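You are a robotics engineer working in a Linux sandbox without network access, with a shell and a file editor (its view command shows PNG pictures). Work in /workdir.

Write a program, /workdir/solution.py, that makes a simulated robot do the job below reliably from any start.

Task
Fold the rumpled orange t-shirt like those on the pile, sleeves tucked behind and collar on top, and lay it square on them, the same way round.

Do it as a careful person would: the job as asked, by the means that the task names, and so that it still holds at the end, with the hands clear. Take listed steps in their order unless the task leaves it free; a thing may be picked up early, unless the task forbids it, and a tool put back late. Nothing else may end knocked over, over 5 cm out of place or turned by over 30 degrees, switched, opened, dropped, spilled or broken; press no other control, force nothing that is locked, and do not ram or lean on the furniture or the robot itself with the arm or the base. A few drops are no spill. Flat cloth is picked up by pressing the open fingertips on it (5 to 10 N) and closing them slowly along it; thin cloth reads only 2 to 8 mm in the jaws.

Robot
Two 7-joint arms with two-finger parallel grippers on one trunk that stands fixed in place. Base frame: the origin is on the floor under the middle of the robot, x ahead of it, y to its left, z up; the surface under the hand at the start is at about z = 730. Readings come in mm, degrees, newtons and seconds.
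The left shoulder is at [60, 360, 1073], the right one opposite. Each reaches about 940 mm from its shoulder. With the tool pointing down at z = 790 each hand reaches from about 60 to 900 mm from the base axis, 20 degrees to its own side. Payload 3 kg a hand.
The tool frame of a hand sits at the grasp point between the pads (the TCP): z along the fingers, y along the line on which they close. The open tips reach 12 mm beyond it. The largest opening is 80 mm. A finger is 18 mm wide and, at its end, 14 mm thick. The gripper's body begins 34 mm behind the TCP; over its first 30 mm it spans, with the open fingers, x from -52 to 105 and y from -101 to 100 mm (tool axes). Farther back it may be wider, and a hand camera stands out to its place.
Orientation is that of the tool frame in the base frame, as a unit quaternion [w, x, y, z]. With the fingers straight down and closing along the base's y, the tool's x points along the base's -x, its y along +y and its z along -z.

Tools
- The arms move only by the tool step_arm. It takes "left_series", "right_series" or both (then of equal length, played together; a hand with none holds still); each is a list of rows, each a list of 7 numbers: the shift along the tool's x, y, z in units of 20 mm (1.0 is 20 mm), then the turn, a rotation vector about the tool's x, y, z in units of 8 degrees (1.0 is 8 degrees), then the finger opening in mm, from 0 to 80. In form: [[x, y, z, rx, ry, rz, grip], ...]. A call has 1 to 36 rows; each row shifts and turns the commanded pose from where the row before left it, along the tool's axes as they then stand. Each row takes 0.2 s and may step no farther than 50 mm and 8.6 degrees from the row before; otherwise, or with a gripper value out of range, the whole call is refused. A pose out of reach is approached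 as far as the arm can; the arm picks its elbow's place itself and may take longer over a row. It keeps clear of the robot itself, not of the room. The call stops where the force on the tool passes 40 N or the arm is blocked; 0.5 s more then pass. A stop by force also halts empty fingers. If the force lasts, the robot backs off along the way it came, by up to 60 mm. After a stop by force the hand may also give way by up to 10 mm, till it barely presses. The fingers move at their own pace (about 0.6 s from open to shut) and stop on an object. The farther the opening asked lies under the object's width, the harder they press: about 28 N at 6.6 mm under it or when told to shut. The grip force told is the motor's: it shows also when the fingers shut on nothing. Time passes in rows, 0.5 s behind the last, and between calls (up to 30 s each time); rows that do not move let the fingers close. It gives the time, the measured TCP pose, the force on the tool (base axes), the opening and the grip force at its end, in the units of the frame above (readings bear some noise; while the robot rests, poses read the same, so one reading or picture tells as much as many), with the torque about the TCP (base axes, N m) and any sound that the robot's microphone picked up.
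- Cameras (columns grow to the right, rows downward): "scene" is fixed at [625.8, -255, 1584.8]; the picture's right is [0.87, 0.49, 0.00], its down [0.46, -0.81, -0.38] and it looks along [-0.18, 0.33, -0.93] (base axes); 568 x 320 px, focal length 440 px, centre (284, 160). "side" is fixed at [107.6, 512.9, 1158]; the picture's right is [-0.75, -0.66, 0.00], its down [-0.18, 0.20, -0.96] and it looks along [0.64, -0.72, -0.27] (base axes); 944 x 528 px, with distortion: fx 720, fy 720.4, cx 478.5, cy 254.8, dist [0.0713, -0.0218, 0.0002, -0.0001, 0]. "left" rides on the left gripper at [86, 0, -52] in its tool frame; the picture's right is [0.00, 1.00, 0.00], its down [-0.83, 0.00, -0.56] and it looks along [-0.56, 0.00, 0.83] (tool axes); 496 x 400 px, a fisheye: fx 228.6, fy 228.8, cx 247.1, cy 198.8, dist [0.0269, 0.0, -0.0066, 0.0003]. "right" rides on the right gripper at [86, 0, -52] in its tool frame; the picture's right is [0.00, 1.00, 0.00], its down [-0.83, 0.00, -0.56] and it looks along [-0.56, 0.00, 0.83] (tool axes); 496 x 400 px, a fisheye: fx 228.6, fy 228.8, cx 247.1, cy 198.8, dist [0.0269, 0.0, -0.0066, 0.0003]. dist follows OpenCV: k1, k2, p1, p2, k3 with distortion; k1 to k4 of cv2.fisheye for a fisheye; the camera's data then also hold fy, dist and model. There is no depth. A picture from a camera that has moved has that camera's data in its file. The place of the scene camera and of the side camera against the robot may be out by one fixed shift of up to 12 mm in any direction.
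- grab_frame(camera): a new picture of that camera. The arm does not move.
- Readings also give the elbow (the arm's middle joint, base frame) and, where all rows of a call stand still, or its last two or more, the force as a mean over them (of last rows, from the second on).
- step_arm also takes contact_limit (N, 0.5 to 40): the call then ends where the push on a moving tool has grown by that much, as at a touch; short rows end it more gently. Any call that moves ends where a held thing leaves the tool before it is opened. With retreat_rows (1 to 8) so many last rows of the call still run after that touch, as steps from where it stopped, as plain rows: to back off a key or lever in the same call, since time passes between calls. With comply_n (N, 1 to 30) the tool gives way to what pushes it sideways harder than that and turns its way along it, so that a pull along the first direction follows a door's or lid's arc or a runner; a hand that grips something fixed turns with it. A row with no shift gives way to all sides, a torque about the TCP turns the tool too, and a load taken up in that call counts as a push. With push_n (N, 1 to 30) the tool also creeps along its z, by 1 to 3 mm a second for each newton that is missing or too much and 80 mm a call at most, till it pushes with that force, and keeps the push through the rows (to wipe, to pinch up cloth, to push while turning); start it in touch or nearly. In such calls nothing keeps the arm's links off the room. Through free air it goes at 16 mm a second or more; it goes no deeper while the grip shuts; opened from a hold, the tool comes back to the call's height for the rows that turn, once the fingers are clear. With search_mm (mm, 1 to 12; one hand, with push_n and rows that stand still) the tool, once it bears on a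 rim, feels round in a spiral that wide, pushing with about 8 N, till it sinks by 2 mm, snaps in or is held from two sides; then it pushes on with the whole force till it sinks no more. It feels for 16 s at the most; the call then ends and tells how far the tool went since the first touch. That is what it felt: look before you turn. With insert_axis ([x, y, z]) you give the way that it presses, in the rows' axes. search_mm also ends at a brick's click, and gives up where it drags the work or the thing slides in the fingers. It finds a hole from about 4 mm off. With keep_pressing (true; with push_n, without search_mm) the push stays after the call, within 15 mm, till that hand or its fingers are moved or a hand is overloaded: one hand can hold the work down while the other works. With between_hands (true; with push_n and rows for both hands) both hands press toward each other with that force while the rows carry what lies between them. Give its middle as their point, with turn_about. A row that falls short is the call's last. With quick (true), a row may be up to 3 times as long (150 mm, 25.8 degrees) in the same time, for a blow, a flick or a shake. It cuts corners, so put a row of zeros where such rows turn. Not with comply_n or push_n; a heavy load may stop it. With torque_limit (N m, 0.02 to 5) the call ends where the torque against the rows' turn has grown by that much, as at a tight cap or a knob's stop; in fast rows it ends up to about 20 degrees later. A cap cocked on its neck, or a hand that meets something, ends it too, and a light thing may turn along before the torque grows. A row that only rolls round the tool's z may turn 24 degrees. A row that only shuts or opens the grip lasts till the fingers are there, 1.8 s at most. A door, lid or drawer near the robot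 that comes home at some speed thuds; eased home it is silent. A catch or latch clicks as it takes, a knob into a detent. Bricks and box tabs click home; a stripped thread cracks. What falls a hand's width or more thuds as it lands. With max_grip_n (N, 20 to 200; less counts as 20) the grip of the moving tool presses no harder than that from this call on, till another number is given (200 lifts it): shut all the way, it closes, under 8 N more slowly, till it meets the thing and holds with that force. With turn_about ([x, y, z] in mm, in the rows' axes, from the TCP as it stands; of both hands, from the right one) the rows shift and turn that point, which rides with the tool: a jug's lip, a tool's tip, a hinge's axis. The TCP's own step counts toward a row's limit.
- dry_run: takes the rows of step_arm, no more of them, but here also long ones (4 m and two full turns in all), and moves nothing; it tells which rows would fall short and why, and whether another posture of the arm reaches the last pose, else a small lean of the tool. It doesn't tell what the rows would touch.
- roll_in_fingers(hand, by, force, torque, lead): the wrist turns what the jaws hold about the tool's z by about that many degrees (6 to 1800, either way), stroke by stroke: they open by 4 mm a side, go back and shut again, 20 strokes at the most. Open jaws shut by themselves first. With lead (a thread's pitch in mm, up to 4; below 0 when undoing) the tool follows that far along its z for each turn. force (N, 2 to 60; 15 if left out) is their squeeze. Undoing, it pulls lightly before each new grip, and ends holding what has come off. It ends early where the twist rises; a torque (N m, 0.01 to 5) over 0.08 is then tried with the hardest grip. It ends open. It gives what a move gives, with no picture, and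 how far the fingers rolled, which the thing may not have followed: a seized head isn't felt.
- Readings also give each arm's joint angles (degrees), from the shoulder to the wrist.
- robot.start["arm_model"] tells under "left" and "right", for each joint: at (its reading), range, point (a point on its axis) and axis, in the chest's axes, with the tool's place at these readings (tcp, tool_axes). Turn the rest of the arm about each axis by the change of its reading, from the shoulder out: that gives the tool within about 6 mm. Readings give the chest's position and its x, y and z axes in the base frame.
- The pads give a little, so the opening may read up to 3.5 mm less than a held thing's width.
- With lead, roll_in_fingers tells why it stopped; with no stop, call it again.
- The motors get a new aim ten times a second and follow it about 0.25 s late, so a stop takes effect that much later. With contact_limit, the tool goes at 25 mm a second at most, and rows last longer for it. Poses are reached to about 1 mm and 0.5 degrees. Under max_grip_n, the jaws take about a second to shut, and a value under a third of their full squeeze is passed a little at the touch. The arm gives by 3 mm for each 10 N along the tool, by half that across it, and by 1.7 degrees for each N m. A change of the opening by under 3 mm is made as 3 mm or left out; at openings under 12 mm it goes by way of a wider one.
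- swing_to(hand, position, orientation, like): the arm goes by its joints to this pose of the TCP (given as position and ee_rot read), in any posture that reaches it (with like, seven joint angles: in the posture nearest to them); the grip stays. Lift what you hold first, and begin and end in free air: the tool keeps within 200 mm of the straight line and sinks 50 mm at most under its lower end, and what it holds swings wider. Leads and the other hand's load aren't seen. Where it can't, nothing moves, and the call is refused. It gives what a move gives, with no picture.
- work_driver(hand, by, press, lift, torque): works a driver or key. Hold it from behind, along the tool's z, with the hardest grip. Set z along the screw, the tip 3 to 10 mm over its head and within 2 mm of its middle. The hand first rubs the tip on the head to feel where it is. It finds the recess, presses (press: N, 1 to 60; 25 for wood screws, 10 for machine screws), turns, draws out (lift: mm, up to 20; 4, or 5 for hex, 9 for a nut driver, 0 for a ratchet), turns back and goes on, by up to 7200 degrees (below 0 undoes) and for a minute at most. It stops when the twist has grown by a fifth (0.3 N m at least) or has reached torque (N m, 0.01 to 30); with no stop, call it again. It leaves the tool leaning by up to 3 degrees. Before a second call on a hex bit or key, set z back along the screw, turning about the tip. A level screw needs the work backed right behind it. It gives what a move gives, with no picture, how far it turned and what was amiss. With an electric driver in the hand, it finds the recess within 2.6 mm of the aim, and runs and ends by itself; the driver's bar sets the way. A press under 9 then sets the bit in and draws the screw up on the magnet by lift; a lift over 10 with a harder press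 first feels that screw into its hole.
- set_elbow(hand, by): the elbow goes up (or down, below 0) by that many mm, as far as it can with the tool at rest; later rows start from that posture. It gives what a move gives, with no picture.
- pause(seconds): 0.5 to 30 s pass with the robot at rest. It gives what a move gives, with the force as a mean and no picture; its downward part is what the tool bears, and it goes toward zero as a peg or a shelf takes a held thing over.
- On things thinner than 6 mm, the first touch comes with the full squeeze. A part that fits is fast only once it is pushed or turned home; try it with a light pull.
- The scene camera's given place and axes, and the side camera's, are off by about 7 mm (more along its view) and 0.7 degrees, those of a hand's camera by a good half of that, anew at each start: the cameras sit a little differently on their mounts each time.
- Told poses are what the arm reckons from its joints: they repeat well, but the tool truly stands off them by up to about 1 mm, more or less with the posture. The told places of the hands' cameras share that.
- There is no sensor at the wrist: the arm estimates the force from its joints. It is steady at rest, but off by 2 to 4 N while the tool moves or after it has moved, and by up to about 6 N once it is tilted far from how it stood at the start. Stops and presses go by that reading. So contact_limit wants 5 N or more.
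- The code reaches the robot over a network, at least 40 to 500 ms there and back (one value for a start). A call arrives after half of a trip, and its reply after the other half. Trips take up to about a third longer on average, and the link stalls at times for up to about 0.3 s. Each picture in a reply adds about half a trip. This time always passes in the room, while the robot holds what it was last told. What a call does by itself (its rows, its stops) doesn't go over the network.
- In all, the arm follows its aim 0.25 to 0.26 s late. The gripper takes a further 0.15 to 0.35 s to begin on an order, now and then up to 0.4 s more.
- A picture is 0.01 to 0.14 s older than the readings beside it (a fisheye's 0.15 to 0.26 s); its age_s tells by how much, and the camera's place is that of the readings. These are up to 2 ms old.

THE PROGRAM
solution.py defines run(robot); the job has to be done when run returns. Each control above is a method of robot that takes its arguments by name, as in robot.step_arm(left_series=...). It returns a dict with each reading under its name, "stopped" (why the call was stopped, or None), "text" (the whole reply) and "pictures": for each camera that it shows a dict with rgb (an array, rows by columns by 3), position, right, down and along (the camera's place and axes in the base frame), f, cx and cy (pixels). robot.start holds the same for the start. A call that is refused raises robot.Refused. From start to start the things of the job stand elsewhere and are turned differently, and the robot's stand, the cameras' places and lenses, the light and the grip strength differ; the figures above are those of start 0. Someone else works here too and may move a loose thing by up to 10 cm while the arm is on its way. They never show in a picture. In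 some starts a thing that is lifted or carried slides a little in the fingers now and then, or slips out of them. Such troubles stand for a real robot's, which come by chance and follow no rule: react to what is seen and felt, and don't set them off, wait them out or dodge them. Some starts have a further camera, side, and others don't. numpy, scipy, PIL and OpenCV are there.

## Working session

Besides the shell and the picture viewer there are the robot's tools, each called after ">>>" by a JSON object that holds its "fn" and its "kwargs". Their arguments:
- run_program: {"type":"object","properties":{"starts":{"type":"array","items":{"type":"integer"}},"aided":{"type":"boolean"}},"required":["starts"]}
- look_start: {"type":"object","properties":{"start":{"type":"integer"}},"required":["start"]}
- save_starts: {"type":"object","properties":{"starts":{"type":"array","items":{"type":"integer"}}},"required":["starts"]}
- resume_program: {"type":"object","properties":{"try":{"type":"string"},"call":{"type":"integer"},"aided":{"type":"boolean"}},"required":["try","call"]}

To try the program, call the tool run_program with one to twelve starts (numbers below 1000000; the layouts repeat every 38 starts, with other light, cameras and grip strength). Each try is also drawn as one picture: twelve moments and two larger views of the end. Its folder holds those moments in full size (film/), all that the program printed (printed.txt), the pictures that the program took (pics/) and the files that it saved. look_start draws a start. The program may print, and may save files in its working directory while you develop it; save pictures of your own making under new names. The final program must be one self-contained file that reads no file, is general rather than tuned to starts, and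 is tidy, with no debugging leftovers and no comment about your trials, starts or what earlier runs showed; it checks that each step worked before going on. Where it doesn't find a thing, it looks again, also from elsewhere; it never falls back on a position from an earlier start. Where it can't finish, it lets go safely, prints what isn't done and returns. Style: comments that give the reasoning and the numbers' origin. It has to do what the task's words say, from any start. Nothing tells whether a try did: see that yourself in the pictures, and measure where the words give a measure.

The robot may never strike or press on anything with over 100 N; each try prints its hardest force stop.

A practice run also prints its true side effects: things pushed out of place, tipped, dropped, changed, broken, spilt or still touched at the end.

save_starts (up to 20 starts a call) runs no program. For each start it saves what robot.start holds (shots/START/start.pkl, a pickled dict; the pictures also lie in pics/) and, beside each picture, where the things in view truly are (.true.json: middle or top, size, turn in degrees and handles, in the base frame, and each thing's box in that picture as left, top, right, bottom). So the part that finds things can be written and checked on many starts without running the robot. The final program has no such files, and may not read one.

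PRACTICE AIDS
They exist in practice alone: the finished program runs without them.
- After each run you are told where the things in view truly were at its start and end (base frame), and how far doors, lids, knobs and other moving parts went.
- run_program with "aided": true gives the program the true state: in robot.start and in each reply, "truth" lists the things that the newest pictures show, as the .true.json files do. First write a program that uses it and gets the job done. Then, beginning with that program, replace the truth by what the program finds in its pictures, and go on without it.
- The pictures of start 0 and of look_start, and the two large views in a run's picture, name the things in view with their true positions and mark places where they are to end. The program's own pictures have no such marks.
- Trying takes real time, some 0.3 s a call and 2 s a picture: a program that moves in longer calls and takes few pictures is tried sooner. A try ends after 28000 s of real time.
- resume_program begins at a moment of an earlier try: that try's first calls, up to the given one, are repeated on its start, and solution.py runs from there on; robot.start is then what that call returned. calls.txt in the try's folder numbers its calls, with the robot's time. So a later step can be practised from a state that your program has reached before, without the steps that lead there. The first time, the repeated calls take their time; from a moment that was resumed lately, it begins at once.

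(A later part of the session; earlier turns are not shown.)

```bash
cd /workdir; sed -n 330,800p solution.py
```

```text
    return u, v, inside & free


def balanced(rgb):
    """Colours as shares of the grey table's, which takes out exposure and colour cast. The table is
    the brighter half of what has little colour."""
    pixels = rgb.reshape(-1, 3)[::7].astype(np.float32) + 1
    grey = pixels[(np.ptp(pixels, axis=1) < 0.3 * pixels.max(1)) & (pixels.mean(1) > 60)]
    if len(grey) < 100:
        grey = pixels
    bright = grey.mean(1)
    table = np.median(grey[bright >= np.median(bright)], 0)
    return (rgb.astype(np.float32) + 3) / (table + 3)


class Plan:
    """The pictures of one moment, laid on a level plane at the given height."""

    def __init__(self, cameras, height, screen=None):
        """screen: the corners of a box, behind which nothing counts as seen."""
        grid = np.stack(np.broadcast_arrays(PLAN_X[:, None], PLAN_Y[None], height), -1).astype(np.float32)
        total, weight = 0.0, 0.0
        for camera in cameras:
            u, v, free = project(camera, grid)
            if screen is not None:
                eye = np.asarray(camera["position"])
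                shade = eye[:2] + (screen - eye)[:, :2] * ((height - eye[2]) / (screen[:, 2:] - eye[2]))
                free &= ~filled(cv2.convexHull(shade.astype(np.float32))[:, 0])
            colour = cv2.remap(balanced(camera["rgb"]), u.astype(np.float32), v.astype(np.float32), cv2.INTER_LINEAR)
            # Steep views count most: raised cloth is displaced least in them.
            ray = grid - camera["position"]
            share = free * (ray[..., 2] ** 2 / np.sum(ray ** 2, -1)) ** 6
            total, weight = total + colour * share[..., None], weight + share
        self.seen = weight > 1e-7
        colour = np.where(self.seen[..., None], total / np.maximum(weight, 1e-7)[..., None], 1.0).astype(np.float32)
        smooth = cv2.GaussianBlur(colour, (0, 0), 0.8)
        self.light = smooth.mean(2)
        self.red = np.log(smooth[..., 0] / smooth[..., 1])
        self.yellow = np.log(smooth[..., 1] / smooth[..., 2])
        # Against the table, red and yellow read 0.5 and 0.55 on the cloth, 0.22 and 0.35 on
        # wicker, and 0.07 and 0.3 on the print's cream ground.
        self.orange = (self.red > 0.31) & (self.yellow > 0.12)
        self.cream = opened((self.red < 0.14) & (self.red > -0.03) & (self.yellow > 0.17) & (self.light > 0.6), 3)

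    def garments(self):
        """Filled masks of all orange things."""
        # The print counts as cloth where it lies near cloth, so that it leaves no gap at an edge.
        printed = grown(self.cream & grown(opened(self.orange, 5), 40), 10) & (self.yellow > 0.17)
        cloth = self.orange | printed
        cloth = opened(cv2.morphologyEx(cloth.astype(np.uint8), cv2.MORPH_CLOSE, disc(2)), 2)
        found = []
        for contour in cv2.findContours(cloth.astype(np.uint8), cv2.RETR_EXTERNAL, cv2.CHAIN_APPROX_NONE)[0]:
            mask = cv2.drawContours(np.zeros(cloth.shape, np.uint8), [contour], -1, 1, -1) > 0
            if area(mask & self.orange) > 2500:      # less is a glint on the wicker
                found.append(mask)
        return found

    def prints(self):
        """Each print that shows its four darkest dots: the middle and the heading (toward the collar)
        of the folded shirt that would bear it, and by how many mm the dots are out of their pattern."""
        red, yellow = self.red, self.yellow
        # Each limit lies between a dot's colour and that of the cloth or the cream ground.
        colours = [(red < -0.2) & (yellow > 0.2), (red < 0.1) & (yellow < -0.25),
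                   (red > 0.72) & (yellow < 0.36), (red > 0.25) & (yellow < -0.25)]
        spots = []
        for colour in colours:
            _, _, sizes, middles = cv2.connectedComponentsWithStats(colour.astype(np.uint8))
            dot = abs(sizes[:, cv2.CC_STAT_AREA] * CELL ** 2 - 260) < 200
            spots.append([PLAN_X[0], PLAN_Y[0]] + CELL * middles[dot, ::-1])
        found = []
        for green in spots[0]:          # the other dots are at most 73 mm from the green one
            for dots in itertools.product(*(s[np.linalg.norm(s - green, axis=1) < 90] for s in spots[1:])):
                seen = np.array([green, *dots])
                spread = (DOTS - DOTS.mean(0)).T @ seen
                angle = heading([spread[0, 0] + spread[1, 1], spread[0, 1] - spread[1, 0]])
                middles = seen - DOTS @ turned(angle).T
                found.append((middles.mean(0), angle, np.linalg.norm(middles - middles.mean(0), axis=1).max()))
        return sorted((f for f in found if f[2] < 15), key=lambda f: f[2])


def disc(radius):
    n = 2 * int(round(radius / CELL)) + 1
    return cv2.getStructuringElement(cv2.MORPH_ELLIPSE, (n, n))


def opened(mask, radius):
    return cv2.morphologyEx(mask.astype(np.uint8), cv2.MORPH_OPEN, disc(radius)) > 0


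def grown(mask, radius):
    return cv2.distanceTransform((~mask).astype(np.uint8), cv2.DIST_L2, 5) <= radius / CELL


def area(mask):
    return float(np.count_nonzero(mask)) * CELL ** 2


def points_of(mask):
    return np.stack([PLAN_X[rows], PLAN_Y[columns]], 1)


def outline(mask):
    contours = cv2.findContours(mask.astype(np.uint8), cv2.RETR_EXTERNAL, cv2.CHAIN_APPROX_NONE)[0]
    pixels = max(contours, key=len)[:, 0]
    return np.stack([PLAN_X[pixels[:, 1]], PLAN_Y[pixels[:, 0]]], 1)


def filled(polygon):
    pixels = (np.asarray(polygon)[:, ::-1] - [PLAN_Y[0], PLAN_X[0]]) / CELL
    mask = np.zeros((len(PLAN_X), len(PLAN_Y)), np.uint8)
    return cv2.fillPoly(mask, [np.round(pixels * 8).astype(np.int32)], 1, shift=3) > 0


def tip_direction(mask, tip, radius=45.0):
    """The way that a tip of the outline points."""
    points = points_of(mask)
    return unit(tip - points[np.linalg.norm(points - tip, axis=1) < radius].mean(0))


# ---------------------------------------------------------------- the shirt's cut

# Measured on the shirt lying flat, in mm: (down from the collar, out from the middle line).
LENGTH, HALF_WIDTH = 488.0, 184.0
NECK, SHOULDER_SEAM, SLEEVE_TIP = (2.0, 57.0), (50.0, 150.0), (134.0, 267.0)
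CUFF_END, ARMPIT = (217.0, 204.0), (204.0, 176.0)
HALF_CUT = np.array([(16.0, 0.0), (13.0, 35.0), NECK, (12.0, 68.0), SHOULDER_SEAM, (88.0, 215.0), SLEEVE_TIP,
                     CUFF_END, ARMPIT, (LENGTH, HALF_WIDTH), (LENGTH, 0.0)])
CUT = np.vstack([HALF_CUT, HALF_CUT[-2:0:-1] * [1, -1]])


def resampled(polygon, step=5.0):
    """Evenly spaced points of a closed outline, with their outward normals."""
    x, y = np.asarray(polygon, float).T
    if np.sum(x * np.roll(y, -1) - y * np.roll(x, -1)) < 0:
        x, y = x[::-1], y[::-1]
    x, y = np.append(x, x[0]), np.append(y, y[0])
    run = np.concatenate([[0], np.cumsum(np.hypot(np.diff(x), np.diff(y)))])
    at = np.arange(0, run[-1], step)
    points = np.stack([np.interp(at, run, x), np.interp(at, run, y)], 1)
    along = np.roll(points, -2, 0) - np.roll(points, 2, 0)
    along /= np.linalg.norm(along, axis=1, keepdims=True) + 1e-9
    return points, along[:, ::-1] * [1, -1]


def turned(degrees):
    c, s = way(degrees)
    return np.array([[c, -s], [s, c]])


class Lie:
    """Where the cut lies best in an outline, of which only a part has to match. The score is about
    the mm of outline that do: 500 to 700 with one side folded in, and under 350 for a heap."""

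    def __init__(self, mask):
        self.mask = mask
        self.rim, self.normals = resampled(outline(mask))
        self.cut, self.cut_normals = resampled(CUT)
        # Straight sides and hem match any fold line, so the shaped upper edge counts for more.
        self.weights = np.where(self.cut[:, 0] < CUFF_END[0] + 2, 1.0, 0.35)
        self.tree = cKDTree(self.rim)
        found = [self._refined(*guess) for guess in self._voted()]
        self.score, self.angle, self.origin = max(found, key=lambda f: f[0])

    def _voted(self):
        """At each turn, each pair of points with like normals votes for the shift that joins them.
        Gives the turns and shifts with the most votes."""
        peaks = []
        for angle in range(0, 360, 4):
            rotation = turned(angle)
            i, j = np.nonzero(self.cut_normals @ rotation.T @ self.normals.T > np.cos(np.radians(12)))
            shifts = self.rim[j] - self.cut[i] @ rotation.T
            cells = np.floor((shifts - shifts.min(0)) / 6).astype(int)
            votes = np.zeros(cells.max(0) + 1, np.float32)
            np.add.at(votes, tuple(cells.T), self.weights[i])
            votes = cv2.GaussianBlur(votes, (0, 0), 1.0)
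            best = np.unravel_index(np.argmax(votes), votes.shape)
            peaks.append((votes[best], angle, shifts.min(0) + (np.array(best) + 0.5) * 6))
        return [p[1:] for p in sorted(peaks, key=lambda p: -p[0])[:14]]

    def _refined(self, angle, origin):
        """Draw the cut onto the outline by least squares, heeding ever nearer points only. A turn is
        counted as the mm that it makes 200 mm out, about the shirt's half width."""
        for spread in (14, 12, 10, 8, 7, 6, 6, 6):
            arms, normals = self.cut @ turned(angle).T, self.cut_normals @ turned(angle).T
            distance, j = self.tree.query(arms + origin)
            matched = np.exp(-(distance / spread) ** 2 / 2) * (np.sum(normals * self.normals[j], 1) > 0.85)
            share = (matched * self.weights)[:, None]
            rows = np.column_stack([normals, (arms[:, 0] * normals[:, 1] - arms[:, 1] * normals[:, 0]) / 200])
            error = np.sum((self.rim[j] - arms - origin) * normals, 1)
            step = np.linalg.solve(rows.T @ (rows * share) + 0.5 * np.eye(3), (rows * share).T @ error)
            origin, angle = origin + step[:2], angle + np.degrees(step[2] / 200)
        # Folds only take cloth inward, so what lies outside the cut speaks against a match.
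        spilled = area(self.mask & ~grown(filled(self.cut @ turned(angle).T + origin), 12))
        return 5.0 * np.sum(share) - spilled / 150, wrap(angle), origin

    def place(self, down, out):
        return self.origin + turned(self.angle) @ [down, out]

    def local(self, points):
        return (np.asarray(points) - self.origin) @ turned(self.angle)


# ---------------------------------------------------------------- finding things

PILE_TOP = TABLE + 41.0                 # measured on the pile of two folded shirts, like its size
PILE_SIZE = np.array([244.0, 215.0])    # from fold to collar, and across
NEAR_FOLD = 98.0                        # from the middle line; a fold made by hanging is full, and widens when laid on
WIDTH = 214.0                           # between the side folds; they spread a little under the upper half


class Frame:
    """Axes of something that lies on the table: along its length, and across to the left of that."""

    def __init__(self, origin, angle):
        self.origin, self.angle = np.asarray(origin, float), float(angle)
        self.along, self.across = way(angle), way(angle + 90)

    def place(self, along, across):
        return self.origin + along * self.along + across * self.across

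    def local(self, points):
        return (np.asarray(points) - self.origin) @ turned(self.angle)

    def box(self, size=PILE_SIZE):
        return np.array([self.place(i * size[0] / 2, j * size[1] / 2) for i, j in ((1, 1), (1, -1), (-1, -1), (-1, 1))])

    def leftmost(self):
        return self.box()[:, 1].max()


def find_edge(cameras):
    """The x of the table's near edge: the last line at which the picture brightens over most of its
    width. Seen from above the table, what lies below hides 17 mm more behind that edge."""
    plan = Plan(cameras, TABLE)
    bare = plan.seen[:-6] & ~plan.orange[:-6] & ~plan.orange[6:]
    rises = np.mean(((plan.light[6:] > 1.07 * plan.light[:-6]) & bare)[:, abs(PLAN_Y) < 250], 1)
    rows = np.nonzero((rises > 0.55) & (PLAN_X[3:-3] < 600))[0]
    return PLAN_X[3 + rows[-1]] - 17 if len(rows) else None


def find_pile(camera, spot=None):
    """The pile by its print, which lies 10 mm under its highest point.
    A shirt that lies open shows a print too, but has more cloth round it."""
    plan = Plan([camera], PILE_TOP - 10)
    piles = [Frame(middle, angle) for middle, angle, misfit in plan.prints() if misfit < 7]

    def crowded(pile):      # the share of cloth in a ring from 25 to 55 mm outside its edges
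        ring = filled(pile.box(PILE_SIZE + 110)) & ~filled(pile.box(PILE_SIZE + 50))
        return area(ring & plan.orange) / area(ring)

    # A pile that was seen before may have been moved by 100 mm since, or have gone astray in a shove.
    piles = [p for p in piles if crowded(p) < 0.35 and (spot is None or np.linalg.norm(p.origin - spot) < 200)]
    return min(piles, key=crowded) if piles else None


def stack_mask(plan, spot):
    """The pile with all that lies on it."""
    stacks = [m for m in plan.garments() if np.linalg.norm(points_of(m).mean(0) - spot) < 200]
    if not stacks:
        raise Trouble("the pile does not show")
    return max(stacks, key=area)


def edge_point(mask, inside, direction):
    """Where a ray from inside a mask leaves it for good."""
    points = inside + np.arange(0.0, 400.0)[:, None] * direction
    cells = np.round((points - [PLAN_X[0], PLAN_Y[0]]) / CELL).astype(int)
    cells = np.clip(cells, 0, np.array(mask.shape) - 1)
    hits = np.nonzero(mask[cells[:, 0], cells[:, 1]])[0]
    if not len(hits):
        raise Trouble("no cloth where it should lie")
    return points[hits[-1]]


def side_line(mask, frame, sign, stations):
    """How far out the cloth reaches on one side of a frame, at each station along it."""
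    across = way(frame.angle + 90)
    return np.array([frame.local(edge_point(mask, frame.place(s, 0), sign * across))[1] for s in stations])


class OpenShirt(Lie):
    """The shirt lying open, collar to the left. Its near side is folded over on top, as the hands
    left it; the far side is the one that is pinched next."""

    def __init__(self, plan, mask):
        super().__init__(mask)
        if self.score < 360 or abs(wrap(self.angle + 90)) > 30:
            raise Trouble("the shirt does not lie open")
        self.face_up = area(opened(~grown(~mask, 10) & ~plan.orange, 3)) > 2500       # a fifth of the print
        self.along, self.out = way(self.angle), way(self.angle + 90)
        self.edge = outline(mask)
        down, self.aside = self.local(self.edge).T
        # The collar's far tip is the highest point round 57 mm out; the hem's corners lie farthest diagonally.
        self.tip = np.argmin(np.where((self.aside > 15) & (self.aside < 105), down, np.inf))
        self.corner, near = (self.edge[np.argmax(self.edge @ (self.along + k * self.out))] for k in (0.8, -0.8))
        self.sleeve = self.edge[np.argmax(self.aside)]
        # With nothing folded under, the hem's corner is square (it reads about 100 degrees) and
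        # 502 mm from the collar's tip, and 270 to 320 mm of the hem show.
        circle = np.hypot(PLAN_X[:, None] - self.corner[0], PLAN_Y - self.corner[1]) < 100
        wedge = 360 * area(mask & circle) / (np.pi * 100 ** 2)
        self.length, hem = np.linalg.norm(self.corner - [self.edge[self.tip], near], axis=1)
        smooth = self.length > 472 and 88 < wedge < 108 and hem > 245
        stations = np.arange(70.0, 421.0, 50.0)
        fold = np.array([self.aside[abs(down - s) < 5].min(initial=0) for s in stations])
        slope, offset = np.polyfit(stations, fold, 1)
        self.fold = Frame(self.place(0, offset), self.angle + np.degrees(slope))
        bow = abs(fold - offset - slope * stations).max()
        # How far the near fold is off its place, going by the collar, the far sleeve and the hem. The collar
        # may end 25 mm off the middle, and the later steps use up some of that. A sleeve may lie askew.
        marks = [self.edge[self.tip], self.sleeve, self.corner]
        self.off = self.fold.local(marks)[:, 1] - [NECK[1], SLEEVE_TIP[1], HALF_WIDTH] - NEAR_FOLD
        self.half_folded = smooth and not self.face_up and bow < 14 and np.all(abs(self.off) < [16, 50, 19])

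    def line(self, out_top, out_hem):
        """Pinch places at the ends of a line down the far side, that far from the middle line at the
        shoulder and at the hem. They are measured off the collar's tip and the hem's corner, as
        pleats may lie between."""
        wanted = np.hypot(np.interp(out_top, HALF_CUT[2:6, 1], HALF_CUT[2:6, 0]) - NECK[0], out_top - NECK[1])
        miss = abs(np.linalg.norm(self.edge - self.edge[self.tip], axis=1) - wanted)
        top = self.edge[np.argmin(np.where(self.aside > self.aside[self.tip], miss, np.inf))]
        hem = edge_point(self.mask, self.corner - (HALF_WIDTH - 3 - out_hem) * self.out - 100 * self.along, self.along)
        # 16 mm in from the edge, the whole width of a finger (18 mm) is on the cloth.
        return {"left": top + 16 * self.along, "right": hem - 16 * self.along}


class Folded(Frame):
    """The shirt with both sides folded in, which should be that long; the frame points from its middle
    to the collar, which lies to the left."""

    def __init__(self, mask, length):
        super().__init__(points_of(mask).mean(0), 90)
        self.mask = mask
        self.length = np.ptp(self.local(points_of(mask))[:, 0])
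        stations = np.linspace(25 - self.length / 2, self.length / 2 - 65, 7)   # short of the sloping shoulders
        for _ in range(2):
            right, left = (side_line(mask, self, sign, stations) for sign in (-1, 1))
            slope, offset = np.polyfit(stations, (right + left) / 2, 1)
            super().__init__(self.place(0, offset), self.angle + np.degrees(slope))
        # A hundredth of the area is a strip of about 3 mm, so a stray corner does not count as the end.
        end, collar = np.percentile(self.local(points_of(mask))[:, 0], [1.0, 99.9]) - [3, 0]
        super().__init__(self.place((end + collar) / 2, 0), self.angle)
        self.length, self.widths = collar - end, left - right
        # The size may be 25 mm off the pile's in the end, and the width grows by about 8 mm till then.
        if abs(self.length - length) > 22 or abs(self.widths - 207).max() > 29 or abs(self.angle - 90) > 15:
            raise Trouble("the fold came out crooked")


def far_end(mask, frame, half):
    """The end that is away from the collar, between two hands that far from the middle line: its
    place along the frame, and how much farther out it lies at the hand on the frame's right."""
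    right, left = (frame.local(edge_point(mask, frame.place(0, t), -frame.along))[0] for t in (-half, half))
    return (left + right) / 2, np.clip((left - right) / 2, -12, 12)


def creases(plan, region):
    """The mm2 of plain cloth that are 6 % lighter or darker than what lies within a finger's width."""
    plain = region & ~grown(~plan.orange | (plan.red > 0.72), 6)
    fine, coarse = (cv2.GaussianBlur(np.log(plan.light) * plain, (0, 0), blur / CELL)
                    / np.maximum(cv2.GaussianBlur(plain.astype(np.float32), (0, 0), blur / CELL), 1e-3)
                    for blur in (2, 8))
    return area(plain & (abs(fine - coarse) > 0.06))


class Stack:
    """The shirt on the pile, seen from above its right side and above its left one. The top lies
    70 mm over the table, so from one side it would hide what hangs down the other."""

    def __init__(self, cameras, pile):
        self.mask, from_left = (stack_mask(Plan([camera], PILE_TOP + 15), pile.origin) for camera in cameras)
        left_half = filled(Frame(pile.place(0, 200), pile.angle).box([600, 400]))
        whole = np.where(left_half, from_left, self.mask)
        overhang = abs(pile.local(outline(whole))).max(0) - PILE_SIZE / 2
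        sides = [sign * side_line(whole, pile, sign, range(-90, 90, 5)) for sign in (-1, 1)]
        top = Plan(cameras[:1], PILE_TOP + 26)
        prints = top.prints()
        if not prints:
            raise Trouble("the shirt's print does not show on top")
        middle, angle, misfit = prints[0]
        angle = wrap(angle - pile.angle)
        # The collar is too faint to be found, but keeps its place against the print within 5 mm.
        self.neck = pile.local(middle) + [94.0 - 0.6 * angle, 25.0 + 1.2 * angle]
        chest = filled(Frame(pile.place(-10, 0), pile.angle).box([160, 180]))
        # What is amiss, its measure, and the limits of a good and of a passable result. Neat means 25 mm
        # for the edges and 15 for what sticks out; the collar's limits leave room for those 5 mm.
        # On smooth cloth the dots keep their pattern within 4 mm; a pleat shifts them by 6 to 10.
        # A crease from end to end covers over 1200 mm2.
        measures = [("it reaches past the pile's edges", overhang.max(), 22, 25),
                    ("something sticks out", max(side.max() - np.median(side) for side in sides), 14, 15),
                    ("its collar is off the middle", abs(self.neck[1]), 16, 21),
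                    ("its collar is not at the far edge", abs(self.neck[0] - 110), 20, 22),
                    ("it lies askew", abs(angle), 8, 10),
                    ("its print is pleated", misfit, 4.5, 5.5),
                    ("it is creased", creases(top, chest), 750, 1200)]
        self.blemished = any(value > good for _, value, good, _ in measures)
        self.share, self.fault = max((value / passable, what) for what, value, _, passable in measures)


# ---------------------------------------------------------------- the job

# The places at which the pile can be shoved, by the degrees round from its collar: four sides and three
# corners. For each, measured on the pile: how far from its middle the TCP is when the open fingertips
# touch, and by how many degrees that side lies askew.
SIDES = {0: (125, -1.5), 90: (108, -4.0), 180: (131, 2.5), -90: (114, 3.0),
         -41: (131, 0.0), 139: (131, 0.0), -139: (131, 0.0)}


def across_reach(x, distance):
    """How far past the robot's middle a hand gets at that x, within that distance of its shoulder."""
    return np.sqrt(distance ** 2 - (x - SHOULDER["left"][0]) ** 2) - SHOULDER["left"][1]


def radius(hand, points):
    """Level distance from a hand's shoulder. At the table a hand works upright from 290 to 790 mm,
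    and leaning by 20 degrees out to 850; in the air it can lean more, and gets to about 900."""
    return np.linalg.norm(np.asarray(points) - SHOULDER[hand][:2], axis=-1)


def shy_stance(spot, yaw):
    """The left hand's stance in front of the basket: its narrow side leads, and it leans away from the rim."""
    return dict(xy=spot, yaw=yaw, pitch=level_pitch("left", [*spot, TABLE + TIP], yaw, 15)[0], roll=0)


def abreast(middle, z, angle, roll, half, skew=0.0, rise=0.0):
    """Both hands side by side, facing that way and closing along it, their cameras outward. Roll swings
    the fingers ahead; skew puts the left hand ahead and the right one behind, rise above and below."""
    return {h: dict(xy=middle + OUT[h] * (half * way(angle + 90) + skew * way(angle)), z=z + rise * OUT[h],
                    roll=roll * OUT[h], yaw=wrap(angle - 90 * OUT[h], -60 * OUT[h])) for h in HANDS}


class Job:
    def __init__(self, robot):
        self.arms = Arms(robot)
        self.near = None                # x of the table's near edge
        self.pile = None
        self.yc = None                  # y of the open shirt's middle
        self.home = None                # where the pile belongs, while it stands elsewhere
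        self.carried = False            # the shirt has been over the pile, and may be on it
        self.stacked = False            # it has been laid on the pile
        self.fresh = False              # and has not been looked at there yet

    # ------------------------------------------------------------ places

    @property
    def xn(self):
        """Near edge of the open shirt. The work keeps to the table's front 430 mm, as the basket is
        behind; where the table is close to the robot, it begins a little farther in."""
        return self.near + np.clip(330 - self.near, 30, 48)

    @property
    def x_limit(self):
        """The farthest pinch: the basket's rim is 430 mm from the table's edge, and a hand takes up 40."""
        return self.near + 390

    @property
    def y_limit(self):
        """How far left both hands can work side by side: far out the right one's reach sets that, and
        near the robot the left arm's foot."""
        return min(across_reach(self.xn + 20, 840), 0.7 * self.xn + 6)

    # ------------------------------------------------------------ looking

    def overview(self, x, y, z=400.0):
        """Both cameras look down toward each other; from 400 mm they take in the whole open shirt."""
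        self.arms.travel({h: dict(x=x, y=y + 200 * OUT[h], z=TABLE + z, yaw=-90 * OUT[h], pitch=-5, roll=0, grip=80)
                          for h in HANDS}, TABLE + 150)
        return [self.arms.picture(h) for h in HANDS]

    def survey(self):
        """Look over the whole table, from farther right and left too while something does not show.
        Gives the shirt's mask, or None if it does not lie beside the pile."""
```

```bash
cd /workdir; sed -n 800,1385p solution.py | cut -c1-170 | head -330
```

```text
        Gives the shirt's mask, or None if it does not lie beside the pile."""
        for y in (0, -150, 120):
            self.arms.travel({h: dict(x=480, y=y - 70 + 260 * OUT[h], z=TABLE + 490, yaw=0, pitch=-5, roll=0, grip=80)
                              for h in HANDS})
            cameras = [self.arms.picture(h) for h in HANDS] + self.overview(500, y, 470)
            self.near = self.near or find_edge(cameras[2:])
            spot = None if self.pile is None else self.pile.origin
            # The right hand's pictures come first. A shirt on the pile may hide the print that was seen before.
            self.pile = next(filter(None, (find_pile(cameras[k], spot) for k in (1, 3, 0))), self.pile)
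            if self.near and self.pile:
                # The hem leaves room for a hand beside the pile, and the collar is in easy reach of the left one.
                self.yc = max(self.pile.leftmost() + 95 + LENGTH / 2, 130, 0.37 * self.xn)
                with contextlib.suppress(Trouble):
                    return self.shirt_in(cameras, 8)[1]
                if self.carried:
                    break
        if not (self.near and self.pile):
            raise Trouble("the pile or the table's edge does not show")
        return None

    def shirt_in(self, cameras, height):
        """The plan view at the height of the cloth's edge, and the mask of the cloth beside the pile."""
        corners = self.pile.box(PILE_SIZE + 8)
        screen = np.vstack([np.column_stack([corners, [z] * 4]) for z in (TABLE, PILE_TOP - 6)])
        plan = Plan(cameras, TABLE + height, screen)
        # A heap covers about 30000 mm2; what shows of the pile past its screen, much less.
        things = [mask for mask in (opened(m, 5) for m in plan.garments()) if area(mask) > 20000]
        if not things:
            raise Trouble("the shirt does not show")
        return plan, max(things, key=area)

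    def look(self, y, height):
        return self.shirt_in(self.overview(max(self.xn + 125, 440), y), height)

    def folded(self, y, length):
        return Folded(self.look(y, 12)[1], length)

    def over_pile(self, spot):
        """A picture from nearly straight above: at this pitch the camera is 63 mm behind the fingers."""
        spot = np.clip(spot + [0, -20], [400, -900], [800, 0])      # what the right hand reaches at this height
        self.arms.travel({"right": dict(xy=spot, z=TABLE + 340, yaw=90, pitch=-20, roll=0, grip=80)})
        return self.arms.picture("right")

    def locate_pile(self, spot):
        for shift in ((0, 0), (-60, -90), (60, 90)):
            pile = find_pile(self.over_pile(spot + shift), spot)
            if pile is not None:
                self.pile = pile
                return
        raise Trouble("the pile does not show")

    def stack_outline(self, spot):
        """The pile by its outline alone, as a shirt on it hides its print."""
        mask = stack_mask(Plan([self.over_pile(spot)], PILE_TOP), spot)
        middle, _, angle = cv2.minAreaRect(points_of(mask).astype(np.float32))
        return Frame(middle, wrap(angle, self.pile.angle, 90))

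    # ------------------------------------------------------------ handling

    def park(self, hand):
        """High up on its own side, out of the other arm's way and view."""
        self.arms.travel({hand: dict(x=430, y=560 * OUT[hand], z=TABLE + 400, yaw=-90 * OUT[hand], pitch=0, roll=0)})

    def follow(self, stops, **options):
        self.arms.move({h: [stop[h] for stop in stops] for h in HANDS}, **options)

    def pinch(self, stances, opening=44.0, surface=TABLE + 3.0, approach=True, least=(1.2, 1.2), feel=2):
        """Press the open fingertips on the cloth and close them. From the pile's height down they
        go slowly, so that nothing is hit hard should it have been moved under them. They then
        feel for the cloth for some rows, sinking by about 3 mm in each. The wider they open, the more
        layers they gather: one reads up to 2.8 mm, two 3 to 4, and four or more up to 11. A hand that
        has less than its least tries again, wider."""
        arms = self.arms
        z = surface + TIP
        down = {h: {"grip": opening, **stances[h]} for h in stances}
        above = {h: s["xy"] - 130 * np.tan(np.radians(s["pitch"])) * way(s["yaw"]) for h, s in down.items()}
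        arms.move({h: [dict(down[h], xy=above[h], z=z + 130)] * approach + [dict(down[h], z=z + 48)] for h in down},
                  ease=1)
        for enough in (least, least, (1.2, 1.2)):
            # A leaning hand touches first with a corner of a fingertip, which is 18 by 14 mm.
            low = {h: z + 1 + np.abs(arms.axes(h)[2, :2]) @ [9, down[h]["grip"] / 2 + 7] for h in down}
            arms.move({h: [dict(z=low[h])] for h in down}, pace=10, ease=1)
            if arms.script is not None:
                return
            try:
                arms.rows({h: [{}] * feel + [dict(grip=0), {}] for h in down}, push_n=7.0)
            except Trouble:
                # Fingertips that scrape the bare table can trip the force stop; they close without pressing then.
                arms.rows({h: [dict(grip=0), {}] for h in down})
            down = {h: dict(s, grip=min(s["grip"] + 12, 80)) for h, s in down.items()
                    if not enough[HANDS.index(h)] <= arms.opening(h) < 15}
            if not down:
                return
            arms.move({h: [dict(z=z + 12, grip=s["grip"]), dict(s, z=z + 24)] for h, s in down.items()}, wait=2)
        raise Trouble("a pinch caught nothing")

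    def pinch_abreast(self, grip, opening, surface, least=3.4, feel=2):
        """So close together, the hands lean apart, by 28 degrees between them. Near the robot the
        left one does the leaning, as the right one's wrist would line up with its forearm."""
        right = np.clip(0.13 * (grip["right"]["xy"][0] - 370), 0, 20)
        lean = {"left": min(28 - right, 20), "right": right}
        grip = {h: dict(g, grip=opening, pitch=level_pitch(h, [*g["xy"], TABLE + 20], g["yaw"], lean[h])[0])
                for h, g in grip.items()}
        self.arms.move({h: [dict(g, xy=g["xy"] + [0, 110 * OUT[h]], z=surface + 215), dict(g, z=surface + 95)]
                        for h, g in grip.items()})
        self.pinch(grip, opening, surface, approach=False, least=(least, least), feel=feel)

    def release(self, hands, opening=36.0):
        self.arms.move({h: [dict(grip=opening)] for h in hands})

    def part(self):
        """Take the hands up, and the left one aside."""
        aim = self.arms.aim
        self.arms.move({h: [dict(z=aim[h][2] + 80), dict(y=aim[h][1] + 150 * (h == "left"), z=TABLE + 220, roll=0)]
                        for h in HANDS})

    def set_aside(self, hand):
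        """Lay the shirt that hangs from this hand out on the free part of the table, its lowest point
        leftmost. Held by the chest, it hangs about 450 mm low."""
        arms = self.arms
        x = max(self.near + 220, 450)
        first = self.yc + 130 if hand == "left" else min(self.yc + 130, across_reach(x, 800))
        last = min(first, max(first - 280, self.pile.leftmost() + 100))
        free = dict(x=x, y=first, z=TABLE + 520, yaw=-90 * OUT[hand], pitch=0, roll=0)
        arms.travel({hand: free}, TABLE + 420, upright=False)
        arms.move({hand: [dict(z=TABLE + 400), dict(y=last, z=TABLE + 70)]}, ease=2)
        self.release([hand], 60)
        arms.move({hand: [dict(z=TABLE + 250)]})

    def let_go(self):
        """After a mishap: one hand puts down whatever is still held, and both end open and clear."""
        keeper = next((h for h in HANDS if self.arms.holds(h)), None)
        for hand in sorted(HANDS, key=lambda h: h == keeper):
            for step in [self.set_aside] * (hand == keeper) + [lambda h: self.release([h], 60), self.park]:
                with contextlib.suppress(Trouble):
                    step(hand)

    # ------------------------------------------------------------ opening the shirt

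    def tip_of(self, shirt, toward):
        """The tip of the outline that stands out most in that direction, among those the left hand gets at."""
        rim = outline(shirt)
        spokes = rim - points_of(shirt).mean(0)
        barred = (rim[:, 0] > self.x_limit + 20) | (radius("left", rim) > 840)
        return rim[np.argmax(spokes @ toward + np.linalg.norm(spokes, axis=1) - 1000 * barred)]

    def find_shirt(self):
        """The shirt's mask and its leftmost tip. From the pile, or from beyond the left hand's reach,
        the right hand fetches it first; its narrow pinch takes the top layer only, so the folds drop out."""
        for _ in range(3):
            shirt = self.survey()
            if shirt is None:
                spot = self.pile.place(60, 0)       # just below the collar
            else:
                tip = self.tip_of(shirt, [0, 2])
                if radius("left", tip) < 840:
                    return shirt, tip
                spot = points_of(shirt).mean(0)
            self.park("left")
            # 18 rows of feeling take the fingers from the pile's top down to the table, if need be.
            self.pinch({"right": stance("right", spot, 45, PILE_TOP)}, 32, PILE_TOP + 10, feel=18)
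            self.set_aside("right")
        raise Trouble("the shirt does not show")

    def draw_out(self, tip, shirt):
        """The left hand lifts the shirt by a tip, so that the corner farthest from it hangs lowest, and
        lays that corner out on the table. Gives the corner, the cloth's mask and the corner's level
        distance from the hand: about 400 mm if the shirt hangs by its diagonal, and 0 if nothing lies."""
        arms = self.arms
        direction = tip_direction(shirt, tip)
        spot = tip - 20 * direction
        by_basket = spot[0] > self.x_limit - 70 and spot[1] > 60        # the basket stands on the left
        self.park("right")
        self.pinch({"left": shy_stance(spot, 0.0) if by_basket
                    else stance("left", spot, wrap(heading(direction), -70, 180))})
        # The diagonal is 570 mm long, so at 600 the shirt hangs free. It comes down beside the pile.
        x, y = max(self.near + 180, 450), max(self.pile.leftmost() + 70, -150)
        arms.move({"left": [dict(xy=(tip + points_of(shirt).mean(0)) / 2, z=TABLE + 250, pitch=0),
                            dict(x=x, y=y, z=TABLE + 600, yaw=0)]}, ease=2, wait=2)
        # Going aside faster than it sinks, the hand keeps the cloth stretched and drags the corner straight.
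        arms.move({"left": [dict(y=y + aside, z=TABLE + z) for aside, z in ((20, 560), (190, 495), (480, 290))],
                   "right": [{}, {}, dict(x=x, y=y + 60, z=TABLE + 330, yaw=90, pitch=-15)]}, ease=2)
        try:
            _, shirt = self.shirt_in([arms.picture("right")], 4)
        except Trouble:
            return tip, shirt, 0.0
        # Within 150 mm of the hand the cloth is in the air. More than 408 mm only come of it being seen there.
        rim = outline(shirt)
        distances = np.linalg.norm(rim - arms.at("left")[:2], axis=1) * (rim[:, 1] < y + 330)
        return rim[np.argmax(distances)], shirt, min(distances.max(), 408)

    def lay_diagonal(self, tail, shirt, span):
        """The right hand takes the tail too, both lay the shirt down toward the robot, and the left
        one lets go to look at it."""
        arms = self.arms
        direction = tip_direction(shirt, tail)
        self.pinch({"right": stance("right", tail - 22 * direction, wrap(heading(direction) + 90, 0, 180))})
        # The left hand is 290 mm up, so the cloth between the hands is at least 92 mm longer than the span.
        xn, y, half = self.xn, self.yc + 20, (span + 92) / 2
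        x0 = min(xn + 380, 890)
        arms.move({"left": [dict(z=TABLE + 400), dict(x=x0, y=y + half, yaw=-90)],
                   "right": [dict(z=TABLE + 200, pitch=0), dict(x=x0, y=y - half, z=TABLE + 400, yaw=0)]},
                  ease=2, wait=2)
        arms.move({h: [dict(x=x0 - 110, z=TABLE + 335), dict(x=xn + 10, z=TABLE + 70)] for h in HANDS}, ease=2)
        arms.move({"left": [dict(y=y + half - 15, z=TABLE + 35)], "right": [dict(z=TABLE + 50)]})
        self.release(["left"], 50)
        arms.travel({"left": dict(x=max(xn + 170, 450), y=y + 90, z=TABLE + 400, pitch=-10, grip=80)}, TABLE + 150)
        return Lie(self.shirt_in([arms.picture("left")], 6)[1])

    def open_up(self, shirt, tip):
        """Get a sleeve's tip into the left hand and the hem's corner opposite into the right one. Those
        two lie farthest apart, so going from lowest point to lowest point ends at them. Then the left
        hand changes to the shoulder on the corner's side."""
        arms = self.arms
        for _ in range(8):
            tail, shirt, span = self.draw_out(tip, shirt)
            both = span > 230           # room for the right hand beside the hanging cloth
            if both:
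                lie = self.lay_diagonal(tail, shirt, span)
                # Hung by that diagonal, its hem points to -135 degrees; the other way round, to +135.
                if span > 360 and lie.score > 400 and abs(wrap(lie.angle + 135)) < 25:
                    self.pinch({"left": stance("left", lie.place(52, 120), wrap(lie.angle, -90, 180))})
                    self.hang_and_lay(span, 52, corner=True)        # that side is about as long as the span
                    return
            else:
                arms.move({"left": [dict(y=arms.aim["left"][1] + 120, z=TABLE + 60)]}, ease=2)
            self.release([h for h in HANDS if arms.aim[h][6] == 0], 50)
            _, shirt = self.look(self.yc, 6)
            # What hung lowest lies farthest from the robot if two hands laid it down, else rightmost.
            tip = self.tip_of(shirt, [1, 0] if both else [0, -2])
        raise Trouble("the shirt does not open")

    def hang_and_lay(self, span, top, corner=False):
        """Hang the shirt by one side and lay it down toward the robot. The hands are span apart, the left
        one that far below the collar. With corner, the right one holds the hem's very corner."""
        arms, xn = self.arms, self.xn
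        y = {"left": self.yc + LENGTH / 2 - top, "right": self.yc + LENGTH / 2 - top - span}
        # The sleeve hangs 395 mm low; it is dragged a little, which straightens it.
        x0 = {h: min(xn + 465, 60 + np.sqrt(890 ** 2 - (y[h] - SHOULDER[h][1]) ** 2)) for h in HANDS}
        # A corner lies farther out than the shoulder's pinch, so its hand is higher and leans along the cloth.
        rise, pitch = {"left": 0, "right": 25 * corner}, {"left": 0, "right": 30 * corner}
        # In the end the fingers point over the shirt, as far as the inner reach allows, so that the flap falls on it.
        roll = {h: np.clip((radius(h, [xn, y[h]]) - 310) / 5, 0, 0 if corner else 20) * OUT[h] for h in HANDS}
        arms.move({h: [dict(z=TABLE + 130),
                       dict(x=x0[h] - 130, y=y[h], z=TABLE + 415 + rise[h], yaw=-90 * OUT[h], pitch=pitch[h]),
                       dict(x=x0[h])] for h in HANDS}, ease=2, wait=3)
        arms.move({h: [dict(x=x0[h] - 10, z=TABLE + 395 + rise[h]),
                       dict(x=xn + 45, z=TABLE + 50 + rise[h] / 2, pitch=pitch[h] / 2),
                       dict(x=xn + 8 - rise[h] / 2, z=TABLE + 28, roll=roll[h], pitch=0)] for h in HANDS}, ease=2)
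        self.release(HANDS)

    def turn_over(self, line, top):
        """Hanging by its far side, the shirt drops its pleats. It comes down on its other face, with
        what lay beyond the pinches folded on top."""
        along = line["left"] - line["right"]
        stances = {h: stance(h, line[h], wrap(heading(along), -90 * OUT[h], 180)) for h in HANDS}
        stances["right"]["roll"] = 3 * np.sign(along @ way(stances["right"]["yaw"] + 90))

        def act():
            # The hem is open, so the right hand has to take both its layers; the shoulder's are sewn together.
            self.pinch({h: dict(stances[h], grip=g) for h, g in zip(HANDS, (36, 44))}, least=(1.2, 3.15))
            self.hang_and_lay(np.linalg.norm(along) + 4, top)

        self.arms.perform(act)

    # ------------------------------------------------------------ folding

    def fold_near_side(self):
        """Turn the shirt over till it lies smooth and face down, its near side folded onto its back.
        The cloth sags between the hands, so the fold forms inside of the pinches: by 19 mm at the
        shoulder and 32 at the hem. About half of the hem's error is the camera's, and is taken off next time."""
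        out_hem = NEAR_FOLD + 32
        for turns in range(7):
            shirt = OpenShirt(*self.look(self.yc, 4))
            if turns:
                if shirt.half_folded:
                    return shirt
                if shirt.length < 465:      # an end is folded under, which hanging by a side does not undo
                    break
                out_hem -= np.clip(0.45 * shirt.off[2], -5, 5)
            line = shirt.line(NEAR_FOLD + 19, out_hem)
            self.turn_over(line, shirt.local(line["left"])[0])
        raise Trouble("the shirt does not come to lie smooth")

    def fold_far_side(self, shirt):
        """Take the far sleeve and hem corner, and mirror them in a line alongside the near fold."""
        arms, edge = self.arms, shirt.fold
        inside = max(10, shirt.sleeve[0] - self.x_limit)
        spots = {"left": shirt.sleeve - inside * shirt.out + 3 * shirt.along,
                 "right": shirt.corner - 18 * (shirt.along + shirt.out)}
        steps = {}
        # The hem is to end a little narrower than the shoulders, which have to hide it. The hands stop short
        # by the cloth that the pinch and the bend use up, on an arc that is low enough to keep the flap slack.
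        for h, lift, width, used in (("left", 80, WIDTH + 6, 44 + 1.8 * inside), ("right", 40, WIDTH - 9, 36)):
            along, across = edge.local(spots[h])
            end = 2 * width - across + used
            steps[h] = [dict(xy=edge.place(along, across + k * (end - across)), z=TABLE + z, pitch=0)
                        for k, z in ((0.12, 15 + 0.6 * lift), (0.5, 15 + lift), (0.88, 22 + 0.5 * lift), (1, 25))]

        def act():
            self.pinch({"left": shy_stance(spots["left"], edge.angle + 90),
                        "right": stance("right", spots["right"], edge.angle + 180)}, 36)
            arms.move(steps, pace=20, ease=1)
            self.release(HANDS, 30)
            arms.move({h: [dict(z=TABLE + 85)] for h in HANDS}, pace=20)

        arms.perform(act)

    def fold_in_half(self, strip):
        """Bring the hem over onto the shoulders. On the way the strip is drawn to the right, till both
        hands reach those. Gives the y of the packet."""
        arms, angle = self.arms, strip.angle - 180
        opening = 58                    # wide enough to gather the flaps' layers too
        half = np.clip(strip.widths[0] / 2 - 22, 78, 90)        # the grippers' bodies keep them 156 mm apart
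        start, skew = far_end(strip.mask, strip, half)
        start += opening / 2 - 10
        collar = min(strip.length / 2, self.y_limit + 45 - strip.origin[1])
        top = collar - 352              # from here, 227 mm up, the stretched strip has its collar in that place

        def at(s, z, roll=0, face=0):
            """The hem's skew lies ahead before the fold (face 1), upright in it, and behind after it."""
            return abreast(strip.place(s, 0), TABLE + z, angle, roll, half, face * skew, (face == 0) * skew)

        def act():
            self.pinch_abreast(at(start, 17, -5, 1), opening, TABLE + 4)
            self.follow([at(start + 0.35 * (top - start), 150, 0, 1), at(top, 227), at(collar - 195, 180)],
                        pace=25, ease=2)
            end = collar
            if arms.script is None:     # halfway over, the cameras show how far the collar was really drawn
                _, mask = self.shirt_in([arms.picture(h) for h in HANDS], 6)
```

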